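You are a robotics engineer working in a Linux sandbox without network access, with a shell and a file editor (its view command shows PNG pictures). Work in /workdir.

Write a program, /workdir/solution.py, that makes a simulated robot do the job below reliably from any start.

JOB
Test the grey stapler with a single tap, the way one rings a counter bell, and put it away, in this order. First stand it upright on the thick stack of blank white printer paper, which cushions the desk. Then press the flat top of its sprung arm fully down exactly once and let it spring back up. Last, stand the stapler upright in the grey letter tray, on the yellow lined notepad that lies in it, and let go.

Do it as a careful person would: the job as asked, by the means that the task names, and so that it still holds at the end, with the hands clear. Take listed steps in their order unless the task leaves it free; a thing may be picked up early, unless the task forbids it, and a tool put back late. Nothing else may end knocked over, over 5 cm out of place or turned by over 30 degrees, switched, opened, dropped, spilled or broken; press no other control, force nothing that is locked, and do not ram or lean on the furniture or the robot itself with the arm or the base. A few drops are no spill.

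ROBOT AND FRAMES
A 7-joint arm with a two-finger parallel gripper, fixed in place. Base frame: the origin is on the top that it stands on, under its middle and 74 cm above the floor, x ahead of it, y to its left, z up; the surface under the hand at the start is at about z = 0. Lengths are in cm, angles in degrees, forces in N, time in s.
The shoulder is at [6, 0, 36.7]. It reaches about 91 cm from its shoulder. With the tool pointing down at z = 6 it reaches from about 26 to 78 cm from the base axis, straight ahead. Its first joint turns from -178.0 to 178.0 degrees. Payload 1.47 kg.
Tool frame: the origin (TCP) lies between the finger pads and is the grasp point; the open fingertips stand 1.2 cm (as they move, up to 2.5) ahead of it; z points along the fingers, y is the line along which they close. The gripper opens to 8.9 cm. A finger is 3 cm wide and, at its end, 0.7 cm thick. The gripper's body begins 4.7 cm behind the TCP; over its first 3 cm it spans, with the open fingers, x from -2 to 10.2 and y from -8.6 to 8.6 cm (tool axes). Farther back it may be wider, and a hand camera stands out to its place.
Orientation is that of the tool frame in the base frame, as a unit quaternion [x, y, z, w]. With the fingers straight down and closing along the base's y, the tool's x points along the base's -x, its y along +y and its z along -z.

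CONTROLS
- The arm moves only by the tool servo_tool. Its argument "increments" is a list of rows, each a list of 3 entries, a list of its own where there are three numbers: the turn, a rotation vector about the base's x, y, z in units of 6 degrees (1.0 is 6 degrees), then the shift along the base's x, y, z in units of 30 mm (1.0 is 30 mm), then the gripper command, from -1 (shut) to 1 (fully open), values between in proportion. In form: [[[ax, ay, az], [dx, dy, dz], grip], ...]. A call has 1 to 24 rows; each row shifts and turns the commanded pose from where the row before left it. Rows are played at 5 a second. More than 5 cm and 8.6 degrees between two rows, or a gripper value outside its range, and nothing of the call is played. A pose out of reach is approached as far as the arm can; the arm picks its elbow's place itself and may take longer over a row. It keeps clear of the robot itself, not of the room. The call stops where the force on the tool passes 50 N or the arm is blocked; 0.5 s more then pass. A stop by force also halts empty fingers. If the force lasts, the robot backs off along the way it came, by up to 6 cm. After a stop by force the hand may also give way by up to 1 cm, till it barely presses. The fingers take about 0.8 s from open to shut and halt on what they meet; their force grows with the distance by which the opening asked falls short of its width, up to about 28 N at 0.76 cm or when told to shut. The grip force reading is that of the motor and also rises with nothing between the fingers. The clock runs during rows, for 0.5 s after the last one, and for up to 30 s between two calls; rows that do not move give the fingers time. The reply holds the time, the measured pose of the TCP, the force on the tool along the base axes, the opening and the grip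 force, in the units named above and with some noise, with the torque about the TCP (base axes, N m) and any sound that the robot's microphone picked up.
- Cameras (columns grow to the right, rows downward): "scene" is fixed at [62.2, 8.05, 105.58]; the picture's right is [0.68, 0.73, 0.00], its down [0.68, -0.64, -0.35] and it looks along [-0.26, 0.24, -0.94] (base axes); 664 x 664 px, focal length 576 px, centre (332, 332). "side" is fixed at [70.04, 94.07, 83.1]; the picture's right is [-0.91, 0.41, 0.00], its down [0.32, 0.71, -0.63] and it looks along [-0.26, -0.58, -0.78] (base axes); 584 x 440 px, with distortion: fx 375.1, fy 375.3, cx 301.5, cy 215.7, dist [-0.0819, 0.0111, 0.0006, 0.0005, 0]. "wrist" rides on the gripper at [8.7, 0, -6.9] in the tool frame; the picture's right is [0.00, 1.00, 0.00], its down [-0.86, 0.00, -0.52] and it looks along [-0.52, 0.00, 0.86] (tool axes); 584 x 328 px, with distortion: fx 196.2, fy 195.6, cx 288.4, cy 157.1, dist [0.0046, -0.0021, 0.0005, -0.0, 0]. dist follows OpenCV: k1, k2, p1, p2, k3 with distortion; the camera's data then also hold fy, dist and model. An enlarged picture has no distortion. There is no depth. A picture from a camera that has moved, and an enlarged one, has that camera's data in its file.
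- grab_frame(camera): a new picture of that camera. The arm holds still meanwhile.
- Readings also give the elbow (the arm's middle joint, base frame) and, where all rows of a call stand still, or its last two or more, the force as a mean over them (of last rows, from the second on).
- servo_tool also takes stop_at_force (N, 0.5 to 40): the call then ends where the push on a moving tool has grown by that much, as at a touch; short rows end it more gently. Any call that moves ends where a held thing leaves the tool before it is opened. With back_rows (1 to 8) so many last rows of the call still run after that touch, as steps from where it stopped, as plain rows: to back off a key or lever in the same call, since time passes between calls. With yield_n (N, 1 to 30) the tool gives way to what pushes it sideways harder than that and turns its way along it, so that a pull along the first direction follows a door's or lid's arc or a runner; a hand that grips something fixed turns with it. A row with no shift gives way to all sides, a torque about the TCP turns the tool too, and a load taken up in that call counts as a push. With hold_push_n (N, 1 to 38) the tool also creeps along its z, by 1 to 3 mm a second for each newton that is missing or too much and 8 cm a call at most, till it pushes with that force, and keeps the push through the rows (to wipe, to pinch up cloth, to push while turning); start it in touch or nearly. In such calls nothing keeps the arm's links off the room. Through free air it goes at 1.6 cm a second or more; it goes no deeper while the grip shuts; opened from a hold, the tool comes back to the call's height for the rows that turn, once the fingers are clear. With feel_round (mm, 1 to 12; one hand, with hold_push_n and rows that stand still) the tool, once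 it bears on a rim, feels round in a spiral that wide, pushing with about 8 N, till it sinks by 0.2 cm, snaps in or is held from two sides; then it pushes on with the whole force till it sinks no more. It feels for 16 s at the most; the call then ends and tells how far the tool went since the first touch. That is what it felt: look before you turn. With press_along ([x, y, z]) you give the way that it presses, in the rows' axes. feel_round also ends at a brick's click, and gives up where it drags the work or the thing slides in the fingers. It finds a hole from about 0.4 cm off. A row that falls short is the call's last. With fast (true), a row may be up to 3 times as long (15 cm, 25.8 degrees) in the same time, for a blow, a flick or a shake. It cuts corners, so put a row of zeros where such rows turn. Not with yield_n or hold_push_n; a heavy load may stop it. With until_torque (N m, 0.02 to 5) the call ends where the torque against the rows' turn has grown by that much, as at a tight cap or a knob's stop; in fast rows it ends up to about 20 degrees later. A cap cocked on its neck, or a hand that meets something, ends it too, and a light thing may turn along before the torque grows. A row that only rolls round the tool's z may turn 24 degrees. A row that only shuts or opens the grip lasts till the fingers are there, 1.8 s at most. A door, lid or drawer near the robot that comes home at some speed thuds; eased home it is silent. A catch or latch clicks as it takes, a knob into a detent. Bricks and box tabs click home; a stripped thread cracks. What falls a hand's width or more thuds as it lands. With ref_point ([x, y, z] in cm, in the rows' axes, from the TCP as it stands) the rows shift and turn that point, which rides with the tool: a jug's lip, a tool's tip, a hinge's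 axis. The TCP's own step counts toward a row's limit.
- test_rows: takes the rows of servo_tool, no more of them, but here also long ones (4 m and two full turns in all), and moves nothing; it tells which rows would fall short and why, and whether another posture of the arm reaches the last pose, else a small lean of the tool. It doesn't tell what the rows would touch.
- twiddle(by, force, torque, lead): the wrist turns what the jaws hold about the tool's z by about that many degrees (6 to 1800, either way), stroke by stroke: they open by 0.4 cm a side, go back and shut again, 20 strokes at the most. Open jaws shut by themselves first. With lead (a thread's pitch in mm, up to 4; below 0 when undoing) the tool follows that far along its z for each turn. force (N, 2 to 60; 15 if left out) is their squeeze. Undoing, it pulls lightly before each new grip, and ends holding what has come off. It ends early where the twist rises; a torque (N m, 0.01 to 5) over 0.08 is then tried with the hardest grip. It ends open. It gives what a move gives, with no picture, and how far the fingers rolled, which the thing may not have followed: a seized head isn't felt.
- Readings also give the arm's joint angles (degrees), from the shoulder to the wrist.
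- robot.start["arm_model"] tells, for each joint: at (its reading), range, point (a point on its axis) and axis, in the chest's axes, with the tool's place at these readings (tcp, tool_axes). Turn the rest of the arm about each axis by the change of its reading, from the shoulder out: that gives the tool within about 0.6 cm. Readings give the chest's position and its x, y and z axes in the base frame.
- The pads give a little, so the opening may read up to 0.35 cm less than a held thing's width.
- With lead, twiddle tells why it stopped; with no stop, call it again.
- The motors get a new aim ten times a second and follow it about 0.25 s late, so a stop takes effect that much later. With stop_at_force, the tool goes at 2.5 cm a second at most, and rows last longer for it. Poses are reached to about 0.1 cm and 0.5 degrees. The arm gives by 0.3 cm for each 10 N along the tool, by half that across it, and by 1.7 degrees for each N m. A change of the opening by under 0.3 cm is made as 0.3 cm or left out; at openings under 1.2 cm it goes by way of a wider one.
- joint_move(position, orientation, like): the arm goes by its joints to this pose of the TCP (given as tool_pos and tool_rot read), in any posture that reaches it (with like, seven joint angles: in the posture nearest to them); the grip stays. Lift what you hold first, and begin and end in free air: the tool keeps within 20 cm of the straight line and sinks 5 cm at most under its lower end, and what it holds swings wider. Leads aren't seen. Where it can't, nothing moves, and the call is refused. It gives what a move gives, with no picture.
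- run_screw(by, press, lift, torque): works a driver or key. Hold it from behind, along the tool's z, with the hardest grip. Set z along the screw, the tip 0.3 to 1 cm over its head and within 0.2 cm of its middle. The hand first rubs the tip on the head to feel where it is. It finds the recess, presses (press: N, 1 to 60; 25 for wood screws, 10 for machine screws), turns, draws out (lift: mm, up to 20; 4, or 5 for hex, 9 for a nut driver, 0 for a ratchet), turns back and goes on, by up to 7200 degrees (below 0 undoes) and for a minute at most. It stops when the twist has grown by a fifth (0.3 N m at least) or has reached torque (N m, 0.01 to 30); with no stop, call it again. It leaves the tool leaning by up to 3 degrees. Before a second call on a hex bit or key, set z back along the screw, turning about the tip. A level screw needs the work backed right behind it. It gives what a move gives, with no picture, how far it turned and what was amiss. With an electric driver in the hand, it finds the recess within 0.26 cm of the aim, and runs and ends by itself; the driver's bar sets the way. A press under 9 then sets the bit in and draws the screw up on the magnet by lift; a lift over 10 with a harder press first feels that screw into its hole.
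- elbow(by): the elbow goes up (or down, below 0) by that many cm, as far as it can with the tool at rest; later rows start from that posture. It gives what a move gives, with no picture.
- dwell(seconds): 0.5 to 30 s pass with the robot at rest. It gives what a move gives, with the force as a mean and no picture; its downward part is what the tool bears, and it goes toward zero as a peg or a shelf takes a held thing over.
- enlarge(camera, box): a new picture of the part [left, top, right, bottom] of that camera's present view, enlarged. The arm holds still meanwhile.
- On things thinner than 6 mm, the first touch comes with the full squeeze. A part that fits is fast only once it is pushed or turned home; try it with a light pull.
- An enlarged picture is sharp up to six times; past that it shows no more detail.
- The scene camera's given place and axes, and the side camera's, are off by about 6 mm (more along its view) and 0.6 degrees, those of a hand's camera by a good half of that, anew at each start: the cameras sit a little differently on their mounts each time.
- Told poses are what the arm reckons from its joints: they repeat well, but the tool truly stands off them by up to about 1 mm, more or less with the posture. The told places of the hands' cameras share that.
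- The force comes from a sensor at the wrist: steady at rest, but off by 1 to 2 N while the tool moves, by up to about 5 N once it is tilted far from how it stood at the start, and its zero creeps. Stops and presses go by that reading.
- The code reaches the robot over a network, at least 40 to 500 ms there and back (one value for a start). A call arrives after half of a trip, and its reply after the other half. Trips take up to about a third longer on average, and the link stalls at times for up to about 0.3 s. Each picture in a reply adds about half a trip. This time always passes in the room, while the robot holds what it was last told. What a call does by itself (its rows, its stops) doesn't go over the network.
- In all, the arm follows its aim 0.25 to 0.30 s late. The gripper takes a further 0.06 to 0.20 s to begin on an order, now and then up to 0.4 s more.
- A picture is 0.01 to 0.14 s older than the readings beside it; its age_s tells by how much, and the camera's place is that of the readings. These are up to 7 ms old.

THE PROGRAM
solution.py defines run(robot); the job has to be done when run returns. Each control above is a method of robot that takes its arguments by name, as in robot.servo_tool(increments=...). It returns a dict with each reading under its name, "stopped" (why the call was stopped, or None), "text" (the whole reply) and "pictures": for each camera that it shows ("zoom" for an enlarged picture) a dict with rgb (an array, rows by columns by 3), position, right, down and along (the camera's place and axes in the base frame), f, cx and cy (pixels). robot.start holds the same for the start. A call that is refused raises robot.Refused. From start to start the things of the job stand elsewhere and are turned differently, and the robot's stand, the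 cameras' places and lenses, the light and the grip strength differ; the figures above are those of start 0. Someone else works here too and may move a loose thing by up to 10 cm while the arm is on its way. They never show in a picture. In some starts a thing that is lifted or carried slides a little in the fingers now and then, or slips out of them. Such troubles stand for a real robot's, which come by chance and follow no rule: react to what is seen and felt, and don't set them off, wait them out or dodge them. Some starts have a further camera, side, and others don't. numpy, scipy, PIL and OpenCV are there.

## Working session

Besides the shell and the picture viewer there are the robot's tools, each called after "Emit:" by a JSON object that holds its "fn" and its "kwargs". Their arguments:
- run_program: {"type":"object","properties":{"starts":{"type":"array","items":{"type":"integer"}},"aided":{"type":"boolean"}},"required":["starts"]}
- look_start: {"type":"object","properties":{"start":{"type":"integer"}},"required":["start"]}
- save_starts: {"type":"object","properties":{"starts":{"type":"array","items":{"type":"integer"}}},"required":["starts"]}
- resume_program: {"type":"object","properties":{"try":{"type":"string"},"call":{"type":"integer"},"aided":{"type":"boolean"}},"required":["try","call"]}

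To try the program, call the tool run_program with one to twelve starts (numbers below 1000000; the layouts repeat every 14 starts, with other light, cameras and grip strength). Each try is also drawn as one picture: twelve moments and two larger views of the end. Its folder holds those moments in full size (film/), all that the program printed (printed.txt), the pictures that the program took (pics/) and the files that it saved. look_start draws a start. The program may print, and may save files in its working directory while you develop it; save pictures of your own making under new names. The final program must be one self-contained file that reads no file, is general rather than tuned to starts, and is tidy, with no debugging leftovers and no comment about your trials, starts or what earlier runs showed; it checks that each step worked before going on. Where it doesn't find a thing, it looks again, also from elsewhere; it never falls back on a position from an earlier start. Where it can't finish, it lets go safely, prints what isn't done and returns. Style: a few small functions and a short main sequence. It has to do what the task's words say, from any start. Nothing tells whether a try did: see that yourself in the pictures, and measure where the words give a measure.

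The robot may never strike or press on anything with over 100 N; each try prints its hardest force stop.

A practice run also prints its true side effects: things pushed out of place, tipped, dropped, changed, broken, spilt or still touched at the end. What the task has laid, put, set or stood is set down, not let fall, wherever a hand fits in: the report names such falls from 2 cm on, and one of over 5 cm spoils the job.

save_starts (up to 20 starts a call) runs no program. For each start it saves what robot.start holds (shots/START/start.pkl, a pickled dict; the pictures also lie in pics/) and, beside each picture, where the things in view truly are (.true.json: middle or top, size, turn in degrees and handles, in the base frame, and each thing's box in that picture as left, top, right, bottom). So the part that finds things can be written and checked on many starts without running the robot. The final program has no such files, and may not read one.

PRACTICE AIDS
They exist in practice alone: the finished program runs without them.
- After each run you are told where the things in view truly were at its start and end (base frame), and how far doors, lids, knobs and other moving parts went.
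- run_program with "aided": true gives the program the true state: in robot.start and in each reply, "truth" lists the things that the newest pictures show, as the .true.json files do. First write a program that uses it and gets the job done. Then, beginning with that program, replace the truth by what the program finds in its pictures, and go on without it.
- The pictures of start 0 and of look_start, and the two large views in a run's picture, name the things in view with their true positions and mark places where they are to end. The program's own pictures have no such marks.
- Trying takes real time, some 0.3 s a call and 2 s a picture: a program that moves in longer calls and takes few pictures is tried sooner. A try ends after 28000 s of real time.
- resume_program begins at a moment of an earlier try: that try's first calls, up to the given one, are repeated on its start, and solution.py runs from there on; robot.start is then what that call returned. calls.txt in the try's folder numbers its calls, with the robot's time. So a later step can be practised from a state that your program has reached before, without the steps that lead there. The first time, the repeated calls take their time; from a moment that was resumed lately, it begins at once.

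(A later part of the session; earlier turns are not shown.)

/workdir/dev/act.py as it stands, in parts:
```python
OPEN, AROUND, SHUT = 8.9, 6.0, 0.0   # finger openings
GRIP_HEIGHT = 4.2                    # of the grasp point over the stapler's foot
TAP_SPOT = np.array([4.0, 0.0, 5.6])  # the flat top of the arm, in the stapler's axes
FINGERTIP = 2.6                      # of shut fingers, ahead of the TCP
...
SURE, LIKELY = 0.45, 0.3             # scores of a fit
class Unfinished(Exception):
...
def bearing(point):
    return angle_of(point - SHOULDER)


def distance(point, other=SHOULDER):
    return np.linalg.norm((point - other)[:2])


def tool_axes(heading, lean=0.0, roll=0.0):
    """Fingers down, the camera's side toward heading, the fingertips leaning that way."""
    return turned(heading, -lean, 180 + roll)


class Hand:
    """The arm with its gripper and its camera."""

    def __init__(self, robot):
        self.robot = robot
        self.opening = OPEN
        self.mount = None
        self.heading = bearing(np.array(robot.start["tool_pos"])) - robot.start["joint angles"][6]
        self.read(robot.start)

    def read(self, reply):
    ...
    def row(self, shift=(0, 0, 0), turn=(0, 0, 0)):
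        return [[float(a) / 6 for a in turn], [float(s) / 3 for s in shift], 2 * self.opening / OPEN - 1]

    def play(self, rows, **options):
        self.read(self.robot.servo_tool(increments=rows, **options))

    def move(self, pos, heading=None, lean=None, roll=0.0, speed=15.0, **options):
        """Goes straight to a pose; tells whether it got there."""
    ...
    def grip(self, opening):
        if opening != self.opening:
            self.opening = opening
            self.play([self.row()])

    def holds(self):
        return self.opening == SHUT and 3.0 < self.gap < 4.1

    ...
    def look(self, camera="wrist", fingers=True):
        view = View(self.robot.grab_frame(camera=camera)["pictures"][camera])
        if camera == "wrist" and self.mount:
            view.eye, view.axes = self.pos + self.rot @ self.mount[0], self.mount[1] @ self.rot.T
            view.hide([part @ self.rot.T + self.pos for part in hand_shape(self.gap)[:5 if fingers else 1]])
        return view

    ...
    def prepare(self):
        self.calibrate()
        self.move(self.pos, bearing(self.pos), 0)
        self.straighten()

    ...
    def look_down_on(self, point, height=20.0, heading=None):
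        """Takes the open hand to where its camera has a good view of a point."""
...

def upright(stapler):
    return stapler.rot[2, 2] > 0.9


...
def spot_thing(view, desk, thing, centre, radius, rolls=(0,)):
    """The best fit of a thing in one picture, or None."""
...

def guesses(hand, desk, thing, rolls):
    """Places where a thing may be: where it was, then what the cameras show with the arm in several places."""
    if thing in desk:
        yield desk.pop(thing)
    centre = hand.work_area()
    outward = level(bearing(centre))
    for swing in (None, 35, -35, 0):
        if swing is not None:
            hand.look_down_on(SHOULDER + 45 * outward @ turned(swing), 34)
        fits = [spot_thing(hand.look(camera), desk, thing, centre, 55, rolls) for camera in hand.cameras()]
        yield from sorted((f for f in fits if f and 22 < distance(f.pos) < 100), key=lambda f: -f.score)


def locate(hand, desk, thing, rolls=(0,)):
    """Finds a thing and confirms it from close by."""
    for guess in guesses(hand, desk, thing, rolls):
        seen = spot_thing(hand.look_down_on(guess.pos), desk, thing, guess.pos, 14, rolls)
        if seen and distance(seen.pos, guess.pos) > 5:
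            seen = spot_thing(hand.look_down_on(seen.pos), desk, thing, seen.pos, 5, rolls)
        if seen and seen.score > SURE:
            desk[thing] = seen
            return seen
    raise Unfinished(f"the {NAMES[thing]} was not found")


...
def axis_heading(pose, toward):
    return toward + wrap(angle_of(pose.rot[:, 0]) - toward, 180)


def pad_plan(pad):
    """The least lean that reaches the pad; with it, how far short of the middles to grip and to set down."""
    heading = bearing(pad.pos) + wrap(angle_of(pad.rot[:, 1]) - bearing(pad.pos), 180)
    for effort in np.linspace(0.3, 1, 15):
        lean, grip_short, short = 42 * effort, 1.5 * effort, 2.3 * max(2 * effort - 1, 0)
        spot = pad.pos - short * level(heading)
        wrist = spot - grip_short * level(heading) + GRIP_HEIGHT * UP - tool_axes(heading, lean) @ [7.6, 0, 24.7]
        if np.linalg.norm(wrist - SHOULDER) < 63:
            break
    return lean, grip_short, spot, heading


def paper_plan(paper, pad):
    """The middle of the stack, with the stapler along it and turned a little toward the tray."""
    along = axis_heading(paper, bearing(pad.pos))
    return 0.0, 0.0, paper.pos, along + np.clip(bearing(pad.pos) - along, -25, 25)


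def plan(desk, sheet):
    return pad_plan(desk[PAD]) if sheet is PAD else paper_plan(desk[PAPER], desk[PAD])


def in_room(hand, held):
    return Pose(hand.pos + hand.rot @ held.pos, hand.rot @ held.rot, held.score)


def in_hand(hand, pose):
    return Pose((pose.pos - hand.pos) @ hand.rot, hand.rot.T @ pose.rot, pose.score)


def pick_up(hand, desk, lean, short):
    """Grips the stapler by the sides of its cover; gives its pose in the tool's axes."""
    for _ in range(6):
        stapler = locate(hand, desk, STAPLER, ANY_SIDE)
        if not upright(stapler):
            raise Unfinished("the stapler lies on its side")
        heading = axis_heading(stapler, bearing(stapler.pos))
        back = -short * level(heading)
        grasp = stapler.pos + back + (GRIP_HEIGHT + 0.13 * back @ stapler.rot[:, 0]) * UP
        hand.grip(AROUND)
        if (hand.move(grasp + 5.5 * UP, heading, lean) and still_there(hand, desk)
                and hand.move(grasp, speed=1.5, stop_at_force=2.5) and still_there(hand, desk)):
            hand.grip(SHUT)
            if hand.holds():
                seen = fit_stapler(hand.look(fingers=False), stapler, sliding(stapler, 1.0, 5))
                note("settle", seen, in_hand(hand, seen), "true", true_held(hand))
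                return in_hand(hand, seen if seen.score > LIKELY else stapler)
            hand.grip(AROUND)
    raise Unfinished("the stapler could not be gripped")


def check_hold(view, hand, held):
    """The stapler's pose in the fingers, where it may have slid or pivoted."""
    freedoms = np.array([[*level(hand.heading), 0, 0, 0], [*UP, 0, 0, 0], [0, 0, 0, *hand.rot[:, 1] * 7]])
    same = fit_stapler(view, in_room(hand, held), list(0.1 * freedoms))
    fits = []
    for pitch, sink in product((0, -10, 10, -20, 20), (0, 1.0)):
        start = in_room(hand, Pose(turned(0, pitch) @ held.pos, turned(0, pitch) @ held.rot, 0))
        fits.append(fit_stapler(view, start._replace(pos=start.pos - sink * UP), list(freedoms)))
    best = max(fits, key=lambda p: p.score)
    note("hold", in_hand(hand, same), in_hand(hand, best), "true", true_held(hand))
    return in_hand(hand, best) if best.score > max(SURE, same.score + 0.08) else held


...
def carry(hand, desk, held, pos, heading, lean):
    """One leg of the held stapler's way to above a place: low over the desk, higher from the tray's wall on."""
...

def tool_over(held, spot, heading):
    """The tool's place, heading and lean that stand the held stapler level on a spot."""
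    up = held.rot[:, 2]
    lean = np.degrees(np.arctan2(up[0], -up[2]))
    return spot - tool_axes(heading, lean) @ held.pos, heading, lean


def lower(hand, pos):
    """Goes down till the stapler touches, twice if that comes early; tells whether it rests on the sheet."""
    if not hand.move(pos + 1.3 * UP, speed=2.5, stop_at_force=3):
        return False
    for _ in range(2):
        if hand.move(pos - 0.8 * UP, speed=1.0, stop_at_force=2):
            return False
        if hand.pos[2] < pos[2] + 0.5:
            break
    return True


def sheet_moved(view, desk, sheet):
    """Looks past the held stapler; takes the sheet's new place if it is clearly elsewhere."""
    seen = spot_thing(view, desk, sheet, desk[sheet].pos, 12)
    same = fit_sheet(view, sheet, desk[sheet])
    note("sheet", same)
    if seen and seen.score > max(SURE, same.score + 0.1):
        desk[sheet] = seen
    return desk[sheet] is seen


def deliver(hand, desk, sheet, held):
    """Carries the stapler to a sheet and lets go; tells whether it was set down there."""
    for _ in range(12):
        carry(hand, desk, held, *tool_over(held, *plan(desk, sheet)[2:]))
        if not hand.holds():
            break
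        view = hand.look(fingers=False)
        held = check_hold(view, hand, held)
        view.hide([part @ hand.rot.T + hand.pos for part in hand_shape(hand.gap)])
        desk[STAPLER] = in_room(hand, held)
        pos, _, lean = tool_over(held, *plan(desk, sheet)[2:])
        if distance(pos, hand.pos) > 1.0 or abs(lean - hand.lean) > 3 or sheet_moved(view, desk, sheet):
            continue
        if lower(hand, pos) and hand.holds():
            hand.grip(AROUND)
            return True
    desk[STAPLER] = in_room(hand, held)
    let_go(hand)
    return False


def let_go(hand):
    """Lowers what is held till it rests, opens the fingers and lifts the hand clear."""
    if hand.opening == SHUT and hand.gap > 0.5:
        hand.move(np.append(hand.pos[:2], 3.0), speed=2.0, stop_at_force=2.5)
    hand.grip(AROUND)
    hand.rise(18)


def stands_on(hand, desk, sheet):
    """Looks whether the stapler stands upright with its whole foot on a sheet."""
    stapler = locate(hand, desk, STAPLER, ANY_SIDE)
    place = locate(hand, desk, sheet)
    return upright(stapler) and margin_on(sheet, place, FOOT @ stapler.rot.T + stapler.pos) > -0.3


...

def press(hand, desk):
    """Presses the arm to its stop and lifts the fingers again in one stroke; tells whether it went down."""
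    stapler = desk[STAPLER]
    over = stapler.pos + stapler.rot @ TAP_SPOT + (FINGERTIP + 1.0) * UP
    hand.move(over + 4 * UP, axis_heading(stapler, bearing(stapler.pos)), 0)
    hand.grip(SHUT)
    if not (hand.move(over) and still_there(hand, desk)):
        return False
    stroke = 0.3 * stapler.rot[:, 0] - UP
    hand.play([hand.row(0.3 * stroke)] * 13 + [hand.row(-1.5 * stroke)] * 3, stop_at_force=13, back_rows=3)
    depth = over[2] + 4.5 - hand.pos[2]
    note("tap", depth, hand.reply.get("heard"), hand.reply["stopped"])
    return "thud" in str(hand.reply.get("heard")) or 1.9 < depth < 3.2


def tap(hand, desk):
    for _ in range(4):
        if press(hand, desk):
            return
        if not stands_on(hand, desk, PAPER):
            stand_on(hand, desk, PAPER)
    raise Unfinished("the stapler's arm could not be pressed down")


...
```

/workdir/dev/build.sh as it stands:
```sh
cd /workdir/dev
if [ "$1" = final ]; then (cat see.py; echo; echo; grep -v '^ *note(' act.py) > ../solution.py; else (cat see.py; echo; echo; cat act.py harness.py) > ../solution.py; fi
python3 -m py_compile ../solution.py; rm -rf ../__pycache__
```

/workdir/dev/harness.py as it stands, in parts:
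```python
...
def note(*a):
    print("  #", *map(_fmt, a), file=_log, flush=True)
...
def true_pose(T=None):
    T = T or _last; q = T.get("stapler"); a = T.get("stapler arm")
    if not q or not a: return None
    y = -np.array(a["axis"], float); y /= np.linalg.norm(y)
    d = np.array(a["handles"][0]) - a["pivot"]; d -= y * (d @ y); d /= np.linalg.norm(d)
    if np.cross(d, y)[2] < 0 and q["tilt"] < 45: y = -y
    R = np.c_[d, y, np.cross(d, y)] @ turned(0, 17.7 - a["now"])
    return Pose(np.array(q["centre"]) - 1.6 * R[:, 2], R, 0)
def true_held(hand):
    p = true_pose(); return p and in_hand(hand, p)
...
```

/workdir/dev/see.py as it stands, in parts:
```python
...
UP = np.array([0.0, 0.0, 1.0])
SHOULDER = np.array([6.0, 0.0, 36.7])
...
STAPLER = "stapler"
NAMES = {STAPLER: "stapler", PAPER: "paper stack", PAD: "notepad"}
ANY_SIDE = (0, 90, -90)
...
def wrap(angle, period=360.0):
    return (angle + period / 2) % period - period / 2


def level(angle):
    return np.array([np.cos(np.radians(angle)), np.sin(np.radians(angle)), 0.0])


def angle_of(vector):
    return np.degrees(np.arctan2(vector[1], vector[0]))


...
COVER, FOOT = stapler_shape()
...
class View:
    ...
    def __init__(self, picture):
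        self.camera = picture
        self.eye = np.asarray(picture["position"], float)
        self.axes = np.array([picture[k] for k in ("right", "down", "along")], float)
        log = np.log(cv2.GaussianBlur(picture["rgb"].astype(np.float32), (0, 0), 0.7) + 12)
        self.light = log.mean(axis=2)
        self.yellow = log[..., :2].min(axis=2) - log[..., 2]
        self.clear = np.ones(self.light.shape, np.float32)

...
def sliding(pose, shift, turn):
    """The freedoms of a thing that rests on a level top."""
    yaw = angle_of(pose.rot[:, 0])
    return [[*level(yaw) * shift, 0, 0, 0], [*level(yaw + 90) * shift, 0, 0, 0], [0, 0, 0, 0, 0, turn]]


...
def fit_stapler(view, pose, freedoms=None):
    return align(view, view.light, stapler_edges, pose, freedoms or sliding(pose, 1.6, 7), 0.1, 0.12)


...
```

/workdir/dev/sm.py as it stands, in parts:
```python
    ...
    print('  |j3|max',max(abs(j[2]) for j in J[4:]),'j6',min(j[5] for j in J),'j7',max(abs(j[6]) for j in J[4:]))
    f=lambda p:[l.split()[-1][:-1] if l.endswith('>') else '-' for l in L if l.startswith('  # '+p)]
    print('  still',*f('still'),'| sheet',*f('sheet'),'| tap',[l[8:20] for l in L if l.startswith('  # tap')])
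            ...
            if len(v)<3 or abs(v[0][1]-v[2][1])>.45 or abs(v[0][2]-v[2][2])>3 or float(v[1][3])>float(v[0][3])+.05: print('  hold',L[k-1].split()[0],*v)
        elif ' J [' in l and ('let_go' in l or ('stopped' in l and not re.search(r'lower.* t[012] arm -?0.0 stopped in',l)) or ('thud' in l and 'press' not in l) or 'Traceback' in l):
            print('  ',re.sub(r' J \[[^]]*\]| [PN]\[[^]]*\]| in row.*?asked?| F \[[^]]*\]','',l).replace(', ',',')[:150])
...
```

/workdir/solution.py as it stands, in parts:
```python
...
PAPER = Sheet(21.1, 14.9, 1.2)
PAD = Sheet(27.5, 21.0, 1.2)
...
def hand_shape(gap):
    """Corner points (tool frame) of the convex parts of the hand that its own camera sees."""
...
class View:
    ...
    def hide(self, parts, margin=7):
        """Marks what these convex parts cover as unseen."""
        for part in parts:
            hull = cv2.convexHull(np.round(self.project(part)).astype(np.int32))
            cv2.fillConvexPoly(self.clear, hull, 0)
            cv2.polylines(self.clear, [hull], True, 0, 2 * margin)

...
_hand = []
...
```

```bash
cd /workdir/dev; cp act.py act_v1.py; cp see.py see_v1.py; python3 - <<'E'
s=open('see.py').read()
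s=s.replace("self.light = log.mean(axis=2)","self.light = log[..., :2].mean(axis=2)")
open('see.py','w').write(s)

s=open('act.py').read()
def rep(a,b):
    global s
    assert s.count(a)==1,(s.count(a),a)
    s=s.replace(a,b)
def block(start,end,new):
    global s
    i=s.index(start); j=s.index(end,i); s=s[:i]+new+s[j:]
rep('''class Hand:
''','''def wrist_at(pos, heading, lean):
    return pos - tool_axes(heading, lean) @ [7.6, 0, 24.7]


def lean_in_reach(pos, heading, wanted):
    """The lean nearest to the wanted one that brings the wrist neither too near to the shoulder nor too far."""
    def cost(lean):
        wrist = wrist_at(pos, heading, lean)
        return abs(lean - wanted) + 20 * max(21 - distance(wrist), np.linalg.norm(wrist - SHOULDER) - 64, 0)
    return min(np.arange(-30.0, 45.1), key=cost)


class Hand:
''')
rep('''        wrist = spot - grip_short * level(heading) + GRIP_HEIGHT * UP - tool_axes(heading, lean) @ [7.6, 0, 24.7]
''','''        wrist = wrist_at(spot - grip_short * level(heading) + GRIP_HEIGHT * UP, heading, lean)
''')
block('def locate(','def pad_plan','''def look_closely(hand, thing, pose):
    """A sheet from above; the stapler from above and aside, where its nose differs from its hinge."""
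    if thing != STAPLER:
        return hand.look_down_on(pose.pos)
    heading = axis_heading(pose)
    aside = [pose.pos + 15 * level(heading + side) for side in (90, -90)]
    return hand.look_down_on(min(aside, key=lambda p: abs(distance(p) - 50)), heading=heading)


def locate(hand, desk, thing):
    """Finds a thing and confirms it from close by."""
    for guess in guesses(hand, desk, thing):
        seen = spot_thing(look_closely(hand, thing, guess), desk, thing, guess.pos, 14, ANY_SIDE)
        if seen and (distance(seen.pos, guess.pos) > 4 or abs(seen.rot[:, 0] @ guess.rot[:, 0]) < 0.9):
            seen = spot_thing(look_closely(hand, thing, seen), desk, thing, seen.pos, 5, ANY_SIDE)
        if seen and seen.score > SURE:
            desk[thing] = seen
            return seen
    raise Unfinished(f"the {NAMES[thing]} was not found")


def still_there(hand, desk):
    """Looks at the stapler from where the hand is; tells whether it stands about where it was last seen."""
    view, before = hand.look(), desk[STAPLER]
    same = fit_stapler(view, before, sliding(before, 0.65, 4))
    other = spot_thing(view, desk, STAPLER, before.pos, 11)
    note("still", same, "true", true_pose())
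    moved = other and other.score > same.score + 0.1 and distance(other.pos, same.pos) > 1.2
    desk[STAPLER] = other if moved else same
    return not moved and same.score > LIKELY


''')
rep('''def upright(stapler):''','''def axis_heading(pose):
    """The direction of a thing's long axis, away from the robot."""
    return bearing(pose.pos) + wrap(angle_of(pose.rot[:, 0]) - bearing(pose.pos), 180)


def upright(stapler):''')
rep("return stapler.rot[2, 2] > 0.9","return stapler.rot[2, 2] > 0.97")
rep("def guesses(hand, desk, thing, rolls):","def guesses(hand, desk, thing):")
rep("centre, 55, rolls) for camera","centre, 55, ANY_SIDE) for camera")
rep("22 < distance(f.pos) < 100","15 < distance(f.pos) < 100")
rep("    along = axis_heading(paper, bearing(pad.pos))\n","    along = bearing(pad.pos) + wrap(angle_of(paper.rot[:, 0]) - bearing(pad.pos), 180)\n")
block('def pick_up(','def check_hold','''def grasp_point(stapler, short):
    back = -short * level(axis_heading(stapler))
    return stapler.pos + back + (GRIP_HEIGHT + 0.13 * back @ stapler.rot[:, 0]) * UP


def pick_up(hand, desk, lean, short):
    """Grips the stapler by the sides of its cover; gives its pose in the tool's axes."""
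    for _ in range(6):
        stapler = locate(hand, desk, STAPLER)
        if not upright(stapler):
            raise Unfinished("the stapler lies on its side")
        heading, grasp = axis_heading(stapler), grasp_point(stapler, short)
        hand.grip(AROUND)
        if (hand.move(grasp + 5.5 * UP, heading, lean_in_reach(grasp, heading, lean)) and still_there(hand, desk)
                and hand.move(grasp_point(desk[STAPLER], short), speed=1.5, stop_at_force=2.5)
                and still_there(hand, desk)):
            hand.grip(SHUT)
            if hand.holds():
                seen = fit_stapler(hand.look(fingers=False), desk[STAPLER], sliding(stapler, 1.0, 5))
                note("settle", seen, in_hand(hand, seen), "true", true_held(hand))
                return in_hand(hand, seen if seen.score > LIKELY else desk[STAPLER])
            hand.grip(AROUND)
    raise Unfinished("the stapler could not be gripped")


''')
block('def tool_over(','def lower','''def tool_over(held, spot, heading):
    """The tool's place, heading and lean that stand the held stapler on a spot, as level as the arm's reach allows."""
    lean = np.degrees(np.arctan2(held.rot[0, 2], -held.rot[2, 2]))
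    lean = lean_in_reach(spot - tool_axes(heading, lean) @ held.pos, heading, lean)
    foot = (FOOT @ held.rot.T + held.pos) @ tool_axes(heading, lean).T
    return spot - [*foot.mean(axis=0)[:2], foot[:, 2].min()], heading, lean


''')
rep('''    if seen and seen.score > max(SURE, same.score + 0.1):
''','''    if seen and seen.score > max(SURE, same.score) + 0.1 and abs(seen.rot[:, 0] @ same.rot[:, 0]) > 0.8:
''')
rep('''            hand.grip(AROUND)
            return True
''','''            hand.grip(AROUND)
            return upright(desk[STAPLER])
''')
rep('''def stands_on(hand, desk, sheet):
    """Looks whether the stapler stands upright with its whole foot on a sheet."""
    stapler = locate(hand, desk, STAPLER, ANY_SIDE)''','''def stands_on(hand, desk, sheet):
    """Looks whether the stapler stands upright with its whole foot on a sheet."""
    stapler = locate(hand, desk, STAPLER)''')
block('def press(','def tap(','''def press(hand, desk):
    """Presses the arm to its stop and lifts the fingers again in one stroke; tells whether it went down."""
    heading = axis_heading(desk[STAPLER])
    for opening in (AROUND, SHUT):
        stapler = desk[STAPLER]
        over = stapler.pos + stapler.rot @ TAP_SPOT + (FINGERTIP + 1.0) * UP
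        hand.grip(opening)
        if not (hand.move(over, heading, 0) and still_there(hand, desk)):
            return False
    stroke = 0.3 * stapler.rot[:, 0] - UP
    hand.play([hand.row(0.3 * stroke)] * 13 + [hand.row(-1.5 * stroke)] * 3, stop_at_force=13, back_rows=3)
    depth = over[2] + 4.5 - hand.pos[2]
    note("tap", round(depth, 2), hand.reply.get("heard"))
    return "thud" in str(hand.reply.get("heard")) or 1.9 < depth < 3.2


''')
open('act.py','w').write(s)

s=open('sm.py').read()
s=s.replace("""f=lambda p:[l.split()[-1][:-1] if l.endswith('>') else '-' for l in L if l.startswith('  # '+p)]""","""f=lambda p:[re.search(r' ([-0-9.]*)>',l).group(1) for l in L if l.startswith('  # '+p)]""")
s=s.replace("""        elif ' J [' in l and""","""        elif l.startswith('  # still'):
            P=re.findall(r'<\\[([^]]*)\\] \\[([^,]*),',l)
            if len(P)>1:
                a,b=[[float(x) for x in p[0].split(',')] for p in P]; e=((a[0]-b[0])**2+(a[1]-b[1])**2)**.5; t=(int(P[0][1])-int(P[1][1])+180)%360-180
                if e>.7 or abs(t)>4: print('  still-err',round(e,1),t)
        elif ' J [' in l and""")
s=s.replace("not re.search(r'lower.* t[012] arm -?0.0 stopped in',l)","not re.search(r'lower.* t[012] arm -?0.0 ',l)")
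open('sm.py','w').write(s)
E
sh build.sh; cat ev1.py
```

```text
import sys,time
from common import *
from see import *
from multiprocessing import Pool
cv2.setNumThreads(1)
cam=sys.argv[1];what=sys.argv[2]
def one(s):
    d=load(s);T=truth(s);v=View(d['pictures'][cam]);t0=time.time()
    if cam=='wrist':
        R=Rotation.from_quat(d['tool_rot']).as_matrix();v.hide([p@R.T+d['tool_pos'] for p in hand_shape(d['finger_gap'])])
    if what=='s':
        f=find_stapler(v,np.array([45,20,0.]),50);t=T['stapler'];c=t['centre'];y=t['yaw']+180;per=360
    elif what=='p':
        f=find_sheet(v,PAPER,np.array([45,20,0.]),50);t=T['printer paper stack'];c=t['centre'];y=t['yaw']+90;per=180
    else:
        f=find_sheet(v,PAD,np.array([55,25,0.]),55);t=T['letter tray'];c=np.array(t['top'])+2.2*level(t['yaw']-90);y=t['yaw']+93;per=180
    e=[(p.pos[:2]-c[:2],wrap(angle_of(p.rot[:,0])-y,per),p.score) for p in f]
    good=[x for x in e if np.linalg.norm(x[0])<3 and abs(x[1])<10];flip=[x for x in e if np.linalg.norm(x[0])<3 and abs(x[1])>170]
    bad=[x for x in e if np.linalg.norm(x[0])>=4]
    g=lambda l:round(float(l[0][2]),2) if l else -1
    return s,g(good),g(flip),g(bad),(np.round(good[0][0],1).tolist(),round(good[0][1],1)) if good else None,round(time.time()-t0,1)
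if __name__=='__main__':
    r=Pool(2).map(one,range(int(sys.argv[3]) if len(sys.argv)>3 else 60))
    a=np.array([x[1:4] for x in r]);print(cam,what,'good pct',np.percentile(a[:,0],[0,10,25,50,100]).round(2),'bad pct',np.percentile(a[:,2],[50,90,100]).round(2),'flipwins',int((a[:,1]>a[:,0]).sum()),'t',r[0][-1])
    E=np.array([x[4][0]+[x[4][1]] for x in r if x[4]]);print('err mean',E.mean(0).round(2),'std',E.std(0).round(2),'max',abs(E).max(0))
    print(' '.join(f'{x[0]}:{x[1]}/{x[3]}' for x in r if max(x[1],x[2])<x[3]+.1 or max(x[1],x[2])<.45))
```

```bash
cd /workdir/dev; for a in "scene p" "side p" "scene s"; do python3 ev1.py $a 2>&1 | tail -3; done
```

```text
scene p good pct [-1.    0.82  0.87  0.88  0.92] bad pct [0.3  0.42 0.55] flipwins 0 t 0.5
err mean [ 0.02 -0.03  0.07] std [0.78 0.89 0.5 ] max [1.6 2.3 1.1]
6:-1/0.28 10:-1/0.37 26:0.39/0.28 58:-1/0.3 59:-1/0.26
side p good pct [0.2  0.56 0.69 0.78 0.88] bad pct [0.35 0.44 0.58] flipwins 0 t 0.5
err mean [ 0.11 -0.05  0.1 ] std [0.7  0.63 0.46] max [1.9 2.  1.2]
5:0.6/0.51 22:0.2/0.38 29:0.62/0.56 31:0.3/0.32 40:0.33/0.33 46:0.31/0.35 53:0.44/0.42
scene s good pct [0.56 0.68 0.71 0.76 0.83] bad pct [0.39 0.48 0.52] flipwins 10 t 0.3
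err mean [-0.04  0.02 -0.02] std [0.81 0.95 0.63] max [2.  2.5 1.8]
```

Emit:
{"fn": "run_program", "kwargs": {"starts": [34,36,38], "aided": true}}

```text
start 34: the program ran to its end; ended at 106 s after 75 calls; force stops 0; side effects: none; picture: runs/015_start34/film.png
truly, at the start (base frame, cm): stapler middle [25.2, 36.1, 1.6], turned -136.0 degrees; printer paper stack middle [38.9, 27.9, 0.6], turned -48.0 degrees; stapler arm middle [25.1, 36.0, 4.1], turned to -0.0 degrees (shut 0.0, open 9.0); letter tray top [63.6, 49.5, 0.4], turned -135.0 degrees; booklet middle [44.2, 2.8, 0.7], its own corners [[35.0, -5.8, 0.3], [35.7, -6.1, 0.5], [40.5, 14.4, 0.1], [39.8, 14.6, 0.0]], 52% lying open; letter z key middle [52.8, 6.9, 0.7], slid to -0.0 (shut 0.0, open 0.1); note sheet middle [43.9, 1.2, 0.9], its own corners [[35.1, -5.2, 0.3], [48.0, -8.9, 1.2], [52.7, 7.6, 1.2], [39.8, 11.3, 0.1]], 100% lying open; control key middle [53.9, 11.3, 0.6], slid to -0.0 (shut 0.0, open 0.1); left shift key middle [54.7, 9.3, 0.7], slid to -0.0 (shut 0.0, open 0.1); letter d key middle [52.4, 3.5, 0.8], slid to -0.0 (shut 0.0, open 0.1); letter s key middle [53.6, 5.0, 0.8], slid to -0.0 (shut 0.0, open 0.1); letter a key middle [54.8, 6.5, 0.8], slid to -0.0 (shut 0.0, open 0.1); caps lock key middle [56.5, 8.5, 0.8], slid to -0.0 (shut 0.0, open 0.1); letter e key middle [54.2, 2.7, 0.9], slid to -0.0 (shut 0.0, open 0.1); letter w key middle [55.4, 4.2, 0.9], slid to -0.0 (shut 0.0, open 0.1); letter r key middle [52.9, 1.2, 0.9], slid to -0.0 (shut 0.0, open 0.1)
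truly, at the end (base frame, cm): stapler middle [62.0, 51.6, 2.8], turned -132.0 degrees; printer paper stack middle [38.9, 27.8, 0.6], turned -48.0 degrees; stapler arm middle [61.9, 51.4, 5.3], turned to -0.0 degrees (shut 0.0, open 9.0); letter tray top [63.6, 49.5, 0.4], turned -135.0 degrees; letter tray middle [63.6, 49.5, 3.3], turned -135.0 degrees; notepad middle [62.9, 50.2, 0.8], turned -132.0 degrees; calculator middle [89.4, 51.3, 1.0], turned -127.0 degrees; control key middle [53.9, 11.3, 0.6], slid to -0.0 (shut 0.0, open 0.1); sticky notes middle [91.9, 37.5, 0.5], turned -140.0 degrees; left shift key middle [54.7, 9.3, 0.7], slid to -0.0 (shut 0.0, open 0.1); caps lock key middle [56.5, 8.5, 0.8], slid to -0.0 (shut 0.0, open 0.1); tab key middle [58.1, 7.4, 0.9], slid to -0.0 (shut 0.0, open 0.1); grave key middle [59.9, 6.6, 1.0], slid to -0.0 (shut 0.0, open 0.1); letter a key middle [54.8, 6.5, 0.8], slid to -0.0 (shut 0.0, open 0.1); top desk pedestal drawer middle [65.2, 40.8, -23.7], slid to 0.0 (shut 0.0, open 45.5)
truly, parts that move: stapler arm turns from 0 (shut) to 9 (open) degrees: -0 at the start, -0 to 0.7 on the way, -0 at the end; letter z key slides from 0 (shut) to 1 (open) mm: -0 at the start, -0 to -0 on the way, -0 at the end; control key slides from 0 (shut) to 1 (open) mm: -0 at the start, -0 to -0 on the way, -0 at the end; left shift key slides from 0 (shut) to 1 (open) mm: -0 at the start, -0 to -0 on the way, -0 at the end; letter d key slides from 0 (shut) to 1 (open) mm: -0 at the start, -0 to -0 on the way, -0 at the end; letter s key slides from 0 (shut) to 1 (open) mm: -0 at the start, -0 to -0 on the way, -0 at the end; letter a key slides from 0 (shut) to 1 (open) mm: -0 at the start, -0 to -0 on the way, -0 at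 the end; caps lock key slides from 0 (shut) to 1 (open) mm: -0 at the start, -0 to -0 on the way, -0 at the end

start 36: the program ran to its end; ended at 114 s after 73 calls; force stops 0; side effects: none; picture: runs/015_start36/film.png
truly, at the start (base frame, cm): stapler middle [44.6, 50.4, 1.6], turned -93.0 degrees; printer paper stack middle [54.4, 37.5, 0.6], turned -45.0 degrees; stapler arm middle [44.6, 50.3, 4.1], turned to -0.0 degrees (shut 0.0, open 9.0); letter tray top [70.7, 56.6, 0.4], turned -135.0 degrees; note sheet middle [51.0, 8.3, 0.9], its own corners [[42.2, 1.8, 0.3], [55.1, -1.8, 1.2], [59.8, 14.7, 1.2], [46.9, 18.4, 0.1]], 100% lying open; booklet middle [51.3, 9.8, 0.7], its own corners [[42.0, 1.2, 0.3], [42.8, 1.0, 0.5], [47.5, 21.5, 0.1], [46.8, 21.7, 0.0]], 52% lying open; right arrow key middle [44.8, -1.0, 0.6], slid to -0.0 (shut 0.0, open 0.1); up arrow key middle [47.7, -0.6, 0.7], slid to -0.0 (shut 0.0, open 0.1); right shift key middle [46.3, -2.2, 0.7], slid to -0.0 (shut 0.0, open 0.1); quote key middle [49.7, -1.1, 0.8], slid to -0.0 (shut 0.0, open 0.1); letter g key middle [57.0, 7.7, 0.8], slid to -0.0 (shut 0.0, open 0.1); enter key middle [48.1, -3.1, 0.8], slid to -0.0 (shut 0.0, open 0.1); letter u key middle [56.4, 3.9, 0.9], slid to -0.0 (shut 0.0, open 0.1); left bracket key middle [51.5, -1.9, 0.9], slid to -0.0 (shut 0.0, open 0.1); letter y key middle [57.6, 5.4, 0.9], slid to -0.0 (shut 0.0, open 0.1); letter f key middle [58.2, 9.2, 0.8], slid to -0.0 (shut 0.0, open 0.1)
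truly, at the end (base frame, cm): stapler middle [68.4, 55.9, 2.8], turned -132.0 degrees; printer paper stack middle [54.4, 37.5, 0.6], turned -45.0 degrees; stapler arm middle [68.3, 55.8, 5.3], turned to -0.0 degrees (shut 0.0, open 9.0); letter tray top [70.7, 56.6, 0.4], turned -135.0 degrees; letter tray middle [70.7, 56.6, 3.3], turned -135.0 degrees; notepad middle [70.0, 57.3, 0.8], turned -132.0 degrees; calculator middle [96.5, 58.4, 1.0], turned -127.0 degrees; control key middle [61.0, 18.3, 0.6], slid to -0.0 (shut 0.0, open 0.1); sticky notes middle [99.0, 44.6, 0.5], turned -140.0 degrees; function key middle [59.6, 16.7, 0.6], slid to -0.0 (shut 0.0, open 0.1); left shift key middle [61.8, 16.4, 0.7], slid to -0.0 (shut 0.0, open 0.1); caps lock key middle [63.6, 15.5, 0.8], slid to -0.0 (shut 0.0, open 0.1); tab key middle [65.2, 14.5, 0.9], slid to -0.0 (shut 0.0, open 0.1); letter z key middle [59.8, 14.0, 0.7], slid to -0.0 (shut 0.0, open 0.1); grave key middle [66.9, 13.7, 1.0], slid to -0.0 (shut 0.0, open 0.1); letter a key middle [61.9, 13.5, 0.8], slid to -0.0 (shut 0.0, open 0.1)
truly, parts that move: stapler arm turns from 0 (shut) to 9 (open) degrees: -0 at the start, -0 to -0 on the way, -0 at the end; right arrow key slides from 0 (shut) to 1 (open) mm: -0 at the start, -0 to -0 on the way, -0 at the end; up arrow key slides from 0 (shut) to 1 (open) mm: -0 at the start, -0 to -0 on the way, -0 at the end; right shift key slides from 0 (shut) to 1 (open) mm: -0 at the start, -0 to -0 on the way, -0 at the end; quote key slides from 0 (shut) to 1 (open) mm: -0 at the start, -0 to -0 on the way, -0 at the end; letter g key slides from 0 (shut) to 1 (open) mm: -0 at the start, -0 to -0 on the way, -0 at the end; enter key slides from 0 (shut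) to 1 (open) mm: -0 at the start, -0 to -0 on the way, -0 at the end; letter u key slides from 0 (shut) to 1 (open) mm: -0 at the start, -0 to -0 on the way, -0 at the end

start 38: the program ran to its end; ended at 97 s after 66 calls; force stops 0; side effects: none; picture: runs/015_start38/film.png
truly, at the start (base frame, cm): stapler middle [22.1, 27.3, 1.6], turned -76.0 degrees; printer paper stack middle [48.6, 28.3, 0.6], turned -140.0 degrees; stapler arm middle [22.1, 27.2, 4.1], turned to -0.0 degrees (shut 0.0, open 9.0); letter tray top [63.6, 49.5, 0.4], turned -135.0 degrees
truly, at the end (base frame, cm): stapler middle [62.4, 50.8, 2.8], turned -131.0 degrees; printer paper stack middle [48.6, 28.3, 0.6], turned -140.0 degrees; stapler arm middle [62.3, 50.7, 5.3], turned to -0.0 degrees (shut 0.0, open 9.0); letter tray top [63.6, 49.5, 0.4], turned -135.0 degrees; letter tray middle [63.6, 49.5, 3.3], turned -135.0 degrees; notepad middle [62.9, 50.2, 0.8], turned -132.0 degrees; calculator middle [89.4, 51.3, 1.0], turned -127.0 degrees; control key middle [53.9, 11.3, 0.6], slid to -0.0 (shut 0.0, open 0.1); sticky notes middle [91.9, 37.5, 0.5], turned -140.0 degrees; function key middle [52.5, 9.6, 0.6], slid to -0.0 (shut 0.0, open 0.1); left shift key middle [54.7, 9.3, 0.7], slid to -0.0 (shut 0.0, open 0.1); caps lock key middle [56.5, 8.5, 0.8], slid to -0.0 (shut 0.0, open 0.1); tab key middle [58.1, 7.4, 0.9], slid to -0.0 (shut 0.0, open 0.1); letter z key middle [52.8, 6.9, 0.7], slid to -0.0 (shut 0.0, open 0.1); grave key middle [59.9, 6.6, 1.0], slid to -0.0 (shut 0.0, open 0.1); letter a key middle [54.8, 6.5, 0.8], slid to -0.0 (shut 0.0, open 0.1)
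truly, parts that move: stapler arm turns from 0 (shut) to 9 (open) degrees: -0 at the start, -0 to -0 on the way, -0 at the end; control key slides from 0 (shut) to 1 (open) mm: -0 at the start, -0 to -0 on the way, -0 at the end; function key slides from 0 (shut) to 1 (open) mm: -0 at the start, -0 to -0 on the way, -0 at the end; left shift key slides from 0 (shut) to 1 (open) mm: -0 at the start, -0 to -0 on the way, -0 at the end; caps lock key slides from 0 (shut) to 1 (open) mm: -0 at the start, -0 to -0 on the way, -0 at the end; tab key slides from 0 (shut) to 1 (open) mm: -0 at the start, -0 to -0 on the way, -0 at the end; letter z key slides from 0 (shut) to 1 (open) mm: -0 at the start, -0 to -0 on the way, -0 at the end; grave key slides from 0 (shut) to 1 (open) mm: -0 at the start, -0 to -0 on the way, -0 at the end
```

```bash
cd /workdir/dev; python3 sm.py 015
```

```text
== 015_start34 122 
  |j3|max 30 j6 -9 j7 42
  still 0.64 0.66 0.72 0.59 0.67 0.60 | sheet 0.67 0.67 0.43 | tap ['2.48 thud']
  hold 30 (0.1, 4.1, -1, '0.42') (-0.2, 6.5, -1, '0.65') (0.1, 6.1, 0, '0.00')
   31 deliver>lower>move 44.3 [38.8,27.8,7.5] h42 l0 r0 g 3.6 S[38.6,28.0,3.0] y-137 t5 arm 0.0 stopped 
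   35 deliver>lower>move 49.7 [38.9,28.0,7.5] h42 l0 r0 g 3.6 S[38.8,28.1,3.0] y-138 t4 arm 0.7 stopped in row 11: the force on the tool changed by as mu
== 015_start36 119 
  |j3|max 28 j6 -36 j7 25
  still 0.50 0.58 0.69 0.60 0.67 0.56 | sheet 0.51 0.31 | tap ['1.98 thud']
  hold 63 (-1.3, 4.4, -42, '0.61') (-1.3, 4.3, -41, '0.62') (-1.6, 3.9, -42, '0.00')
  hold 65 (-1.3, 4.4, -42, '0.55') (-1.3, 4.3, -34, '0.56') (-1.7, 3.9, -42, '0.00')
== 015_start38 108 
  |j3|max 18 j6 3 j7 104
  still 0.62 0.57 0.61 0.62 0.71 0.64 | sheet 0.63 0.59 | tap ['2.32 thud']
```

```bash
cd /workdir/dev; python3 - <<'E'
s=open('act.py').read()
def block(start,end,new):
    global s
    i=s.index(start); j=s.index(end,i); s=s[:i]+new+s[j:]
block('def deliver(','def let_go','''def deliver(hand, desk, sheet, gripped):
    """Carries the stapler to a sheet and lets go; tells whether it was set down there.

    If it slides in the fingers as it is lifted, it is put back for a new grip.
    """
    held, lifted_at = gripped, hand.pos
    for _ in range(12):
        carry(hand, desk, held, *tool_over(held, *plan(desk, sheet)[2:]))
        if not hand.holds():
            break
        view = hand.look(fingers=False)
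        held = check_hold(view, hand, held)
        desk[STAPLER] = in_room(hand, held)
        if distance(hand.pos, lifted_at) < 1.0 and np.linalg.norm(held.pos - gripped.pos) > 1.3:
            break
        view.hide([part @ hand.rot.T + hand.pos for part in hand_shape(hand.gap)])
        pos, _, lean = tool_over(held, *plan(desk, sheet)[2:])
        if distance(pos, hand.pos) > 1.0 or abs(lean - hand.lean) > 3 or sheet_moved(view, desk, sheet):
            continue
        if lower(hand, pos) and hand.holds():
            hand.grip(AROUND)
            return upright(desk[STAPLER])
    desk[STAPLER] = in_room(hand, held)
    let_go(hand)
    return False


''')
open('act.py','w').write(s)
open('pre.py','w').write('''
# ---- test set-up: moves the stapler to an awkward place first ----
_real = _run
def _run(robot):
    hand, desk = Hand(robot), {}
    hand.prepare(); locate(hand, desk, PAD); locate(hand, desk, PAPER)
    key = tuple(np.round(robot.start["tool_pos"]).astype(int))
    r, b, rel, lean = SETUP(desk)
    held = pick_up(hand, desk, lean, 0)
    spot = np.append((SHOULDER + r * level(b))[:2], 0)
    for _ in range(3): carry(hand, desk, held, *tool_over(held, spot, b + rel))
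    let_go(hand)
    hand.look_down_on(SHOULDER + 45 * level(bearing(desk[PAPER].pos)), 32)
    note("=== real run ===")
    robot.start = dict(hand.reply, pictures=robot.start["pictures"]); _hand.clear()
    _real(robot)
def SETUP(desk):
    b = bearing(desk[PAD].pos)
    d = distance(desk[PAD].pos)
    return (21, b + 15, 0, -18) if d < 77 else (21, b + 10, 80, 0) if d < 82 else (19, b + 10, -40, -18)
''')
E
sh build.sh; cat pre.py >> ../solution.py
```

```text
(no output)
```

Emit:
{"fn": "run_program", "kwargs": {"starts": [52,51,50], "aided": true}}

```text
start 52: the program ran to its end; ended at 109 s after 72 calls; force stops 0; side effects: stapler was let fall 3 cm into its place; picture: runs/016_start52/film.png
truly, at the start (base frame, cm): stapler middle [22.1, 27.3, 1.6], turned -76.0 degrees; printer paper stack middle [48.6, 28.3, 0.6], turned -140.0 degrees; stapler arm middle [22.1, 27.2, 4.1], turned to -0.0 degrees (shut 0.0, open 9.0); letter tray top [63.6, 49.5, 0.4], turned -135.0 degrees
truly, at the end (base frame, cm): stapler middle [18.2, 18.4, 1.6], turned -121.0 degrees; printer paper stack middle [48.6, 28.3, 0.6], turned -140.0 degrees; stapler arm middle [18.1, 18.2, 4.1], turned to -0.0 degrees (shut 0.0, open 9.0); letter tray top [63.6, 49.5, 0.4], turned -135.0 degrees; letter tray middle [63.6, 49.5, 3.3], turned -135.0 degrees; notepad middle [62.9, 50.2, 0.8], turned -132.0 degrees; calculator middle [89.4, 51.3, 1.0], turned -127.0 degrees; control key middle [53.9, 11.3, 0.6], slid to -0.0 (shut 0.0, open 0.1); sticky notes middle [91.9, 37.5, 0.5], turned -140.0 degrees; function key middle [52.5, 9.6, 0.6], slid to -0.0 (shut 0.0, open 0.1); left shift key middle [54.7, 9.3, 0.7], slid to -0.0 (shut 0.0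, open 0.1); caps lock key middle [56.5, 8.5, 0.8], slid to -0.0 (shut 0.0, open 0.1); tab key middle [58.1, 7.4, 0.9], slid to -0.0 (shut 0.0, open 0.1); letter z key middle [52.8, 6.9, 0.7], slid to -0.0 (shut 0.0, open 0.1); grave key middle [59.9, 6.6, 1.0], slid to -0.0 (shut 0.0, open 0.1); letter a key middle [54.8, 6.5, 0.8], slid to -0.0 (shut 0.0, open 0.1)
truly, parts that move: stapler arm turns from 0 (shut) to 9 (open) degrees: -0 at the start, -0 to -0 on the way, -0 at the end; control key slides from 0 (shut) to 1 (open) mm: -0 at the start, -0 to -0 on the way, -0 at the end; function key slides from 0 (shut) to 1 (open) mm: -0 at the start, -0 to -0 on the way, -0 at the end; left shift key slides from 0 (shut) to 1 (open) mm: -0 at the start, -0 to -0 on the way, -0 at the end; caps lock key slides from 0 (shut) to 1 (open) mm: -0 at the start, -0 to -0 on the way, -0 at the end; tab key slides from 0 (shut) to 1 (open) mm: -0 at the start, -0 to -0 on the way, -0 at the end; letter z key slides from 0 (shut) to 1 (open) mm: -0 at the start, -0 to -0 on the way, -0 at the end; grave key slides from 0 (shut) to 1 (open) mm: -0 at the start, -0 to -0 on the way, -0 at the end
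Stopped: the notepad was not found. Not done: standing the stapler on the paper stack, tapping it, standing it on the notepad.

start 51: the program ran to its end; ended at 129 s after 86 calls; force stops 0; side effects: stapler was let fall 3 cm into its place; picture: runs/016_start51/film.png
truly, at the start (base frame, cm): stapler middle [37.3, 45.4, 1.6], turned -11.0 degrees; printer paper stack middle [50.9, 34.0, 0.6], turned -45.0 degrees; stapler arm middle [37.5, 45.4, 4.1], turned to -0.0 degrees (shut 0.0, open 9.0); letter tray top [67.2, 53.0, 0.4], turned -135.0 degrees
truly, at the end (base frame, cm): stapler middle [19.4, 16.0, 1.6], turned 132.0 degrees; printer paper stack middle [50.9, 34.0, 0.6], turned -45.0 degrees; stapler arm middle [19.3, 16.1, 4.1], turned to -0.0 degrees (shut 0.0, open 9.0); letter tray top [67.2, 53.0, 0.4], turned -135.0 degrees; right arrow key middle [41.3, -4.5, 0.6], slid to -0.0 (shut 0.0, open 0.1); note sheet middle [47.4, 4.7, 0.9], its own corners [[38.6, -1.7, 0.3], [51.5, -5.4, 1.2], [56.3, 11.1, 1.2], [43.3, 14.8, 0.1]], 100% lying open; booklet middle [47.8, 6.3, 0.7], its own corners [[38.5, -2.3, 0.3], [39.3, -2.5, 0.5], [44.0, 17.9, 0.1], [43.3, 18.1, 0.0]], 52% lying open; up arrow key middle [44.1, -4.1, 0.7], slid to -0.0 (shut 0.0, open 0.1); right shift key middle [42.8, -5.8, 0.7], slid to -0.0 (shut 0.0, open 0.1); enter key middle [44.5, -6.6, 0.8], slid to -0.0 (shut 0.0, open 0.1); quote key middle [46.2, -4.6, 0.8], slid to -0.0 (shut 0.0, open 0.1); mouse back button middle [38.5, -13.2, 2.7], slid to -0.0 (shut 0.0, open 0.1); mouse forward button middle [39.8, -14.1, 2.7], slid to -0.0 (shut 0.0, open 0.1); right bracket key middle [46.7, -6.9, 0.9], slid to -0.0 (shut 0.0, open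 0.1); hash key middle [45.5, -8.4, 0.9], slid to -0.0 (shut 0.0, open 0.1); left bracket key middle [48.0, -5.4, 0.9], slid to -0.0 (shut 0.0, open 0.1)
truly, parts that move: stapler arm turns from 0 (shut) to 9 (open) degrees: -0 at the start, -0 to -0 on the way, -0 at the end; control key slides from 0 (shut) to 1 (open) mm: -0 at the start, -0 to -0 on the way, -0 at the end; function key slides from 0 (shut) to 1 (open) mm: -0 at the start, -0 to -0 on the way, -0 at the end; left shift key slides from 0 (shut) to 1 (open) mm: -0 at the start, -0 to -0 on the way, -0 at the end; caps lock key slides from 0 (shut) to 1 (open) mm: -0 at the start, -0 to -0 on the way, -0 at the end; tab key slides from 0 (shut) to 1 (open) mm: -0 at the start, -0 to -0 on the way, -0 at the end; letter z key slides from 0 (shut) to 1 (open) mm: -0 at the start, -0 to -0 on the way, -0 at the end; letter a key slides from 0 (shut) to 1 (open) mm: -0 at the start, -0 to -0 on the way, -0 at the end
Stopped: the stapler could not be gripped. Not done: standing the stapler on the paper stack, tapping it, standing it on the notepad.

start 50: the program ran to its end; ended at 219 s after 167 calls; force stops 0; side effects: calculator on the floor; calculator was pushed out of place; letter tray was pushed out of place; paper was pushed out of place; picture: runs/016_start50/film.png
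truly, at the start (base frame, cm): stapler middle [44.6, 50.4, 1.6], turned -93.0 degrees; printer paper stack middle [54.4, 37.5, 0.6], turned -45.0 degrees; stapler arm middle [44.6, 50.3, 4.1], turned to -0.0 degrees (shut 0.0, open 9.0); letter tray top [70.7, 56.6, 0.4], turned -135.0 degrees
truly, at the end (base frame, cm): stapler middle [64.6, 45.3, 2.8], turned -138.0 degrees; printer paper stack middle [64.4, 45.3, 0.6], turned -43.0 degrees; stapler arm middle [64.5, 45.2, 5.3], turned to -0.0 degrees (shut 0.0, open 9.0); letter tray top [78.4, 63.8, 0.4], turned -133.0 degrees; control key middle [61.0, 18.3, 0.6], slid to -0.0 (shut 0.0, open 0.1); function key middle [59.6, 16.7, 0.6], slid to -0.0 (shut 0.0, open 0.1); left shift key middle [61.8, 16.4, 0.7], slid to -0.0 (shut 0.0, open 0.1); caps lock key middle [63.6, 15.5, 0.8], slid to -0.0 (shut 0.0, open 0.1); tab key middle [65.2, 14.5, 0.9], slid to -0.0 (shut 0.0, open 0.1); letter z key middle [59.8, 14.0, 0.7], slid to -0.0 (shut 0.0, open 0.1); letter a key middle [61.9, 13.5, 0.8], slid to -0.0 (shut 0.0, open 0.1); grave key middle [66.9, 13.7, 1.0], slid to -0.0 (shut 0.0, open 0.1); letter x key middle [58.6, 12.6, 0.7], slid to -0.0 (shut 0.0, open 0.1); letter q key middle [63.7, 12.7, 0.9], slid to -0.0 (shut 0.0, open 0.1); letter tray middle [78.4, 63.8, 3.3], turned -133.0 degrees; letter s key middle [60.7, 12.1, 0.8], slid to -0.0 (shut 0.0, open 0.1)
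truly, parts that move: stapler arm turns from 0 (shut) to 9 (open) degrees: -0 at the start, -0 to 3.5 on the way, -0 at the end; control key slides from 0 (shut) to 1 (open) mm: -0 at the start, -0 to -0 on the way, -0 at the end; function key slides from 0 (shut) to 1 (open) mm: -0 at the start, -0 to -0 on the way, -0 at the end; left shift key slides from 0 (shut) to 1 (open) mm: -0 at the start, -0 to -0 on the way, -0 at the end; caps lock key slides from 0 (shut) to 1 (open) mm: -0 at the start, -0 to -0 on the way, -0 at the end; tab key slides from 0 (shut) to 1 (open) mm: -0 at the start, -0 to -0 on the way, -0 at the end; letter z key slides from 0 (shut) to 1 (open) mm: -0 at the start, -0 to -0 on the way, -0 at the end; grave key slides from 0 (shut) to 1 (open) mm: -0 at the start, -0 to -0 on the way, -0 at the end
Stopped: the stapler's arm could not be pressed down. Not done: tapping it, standing it on the notepad.
```

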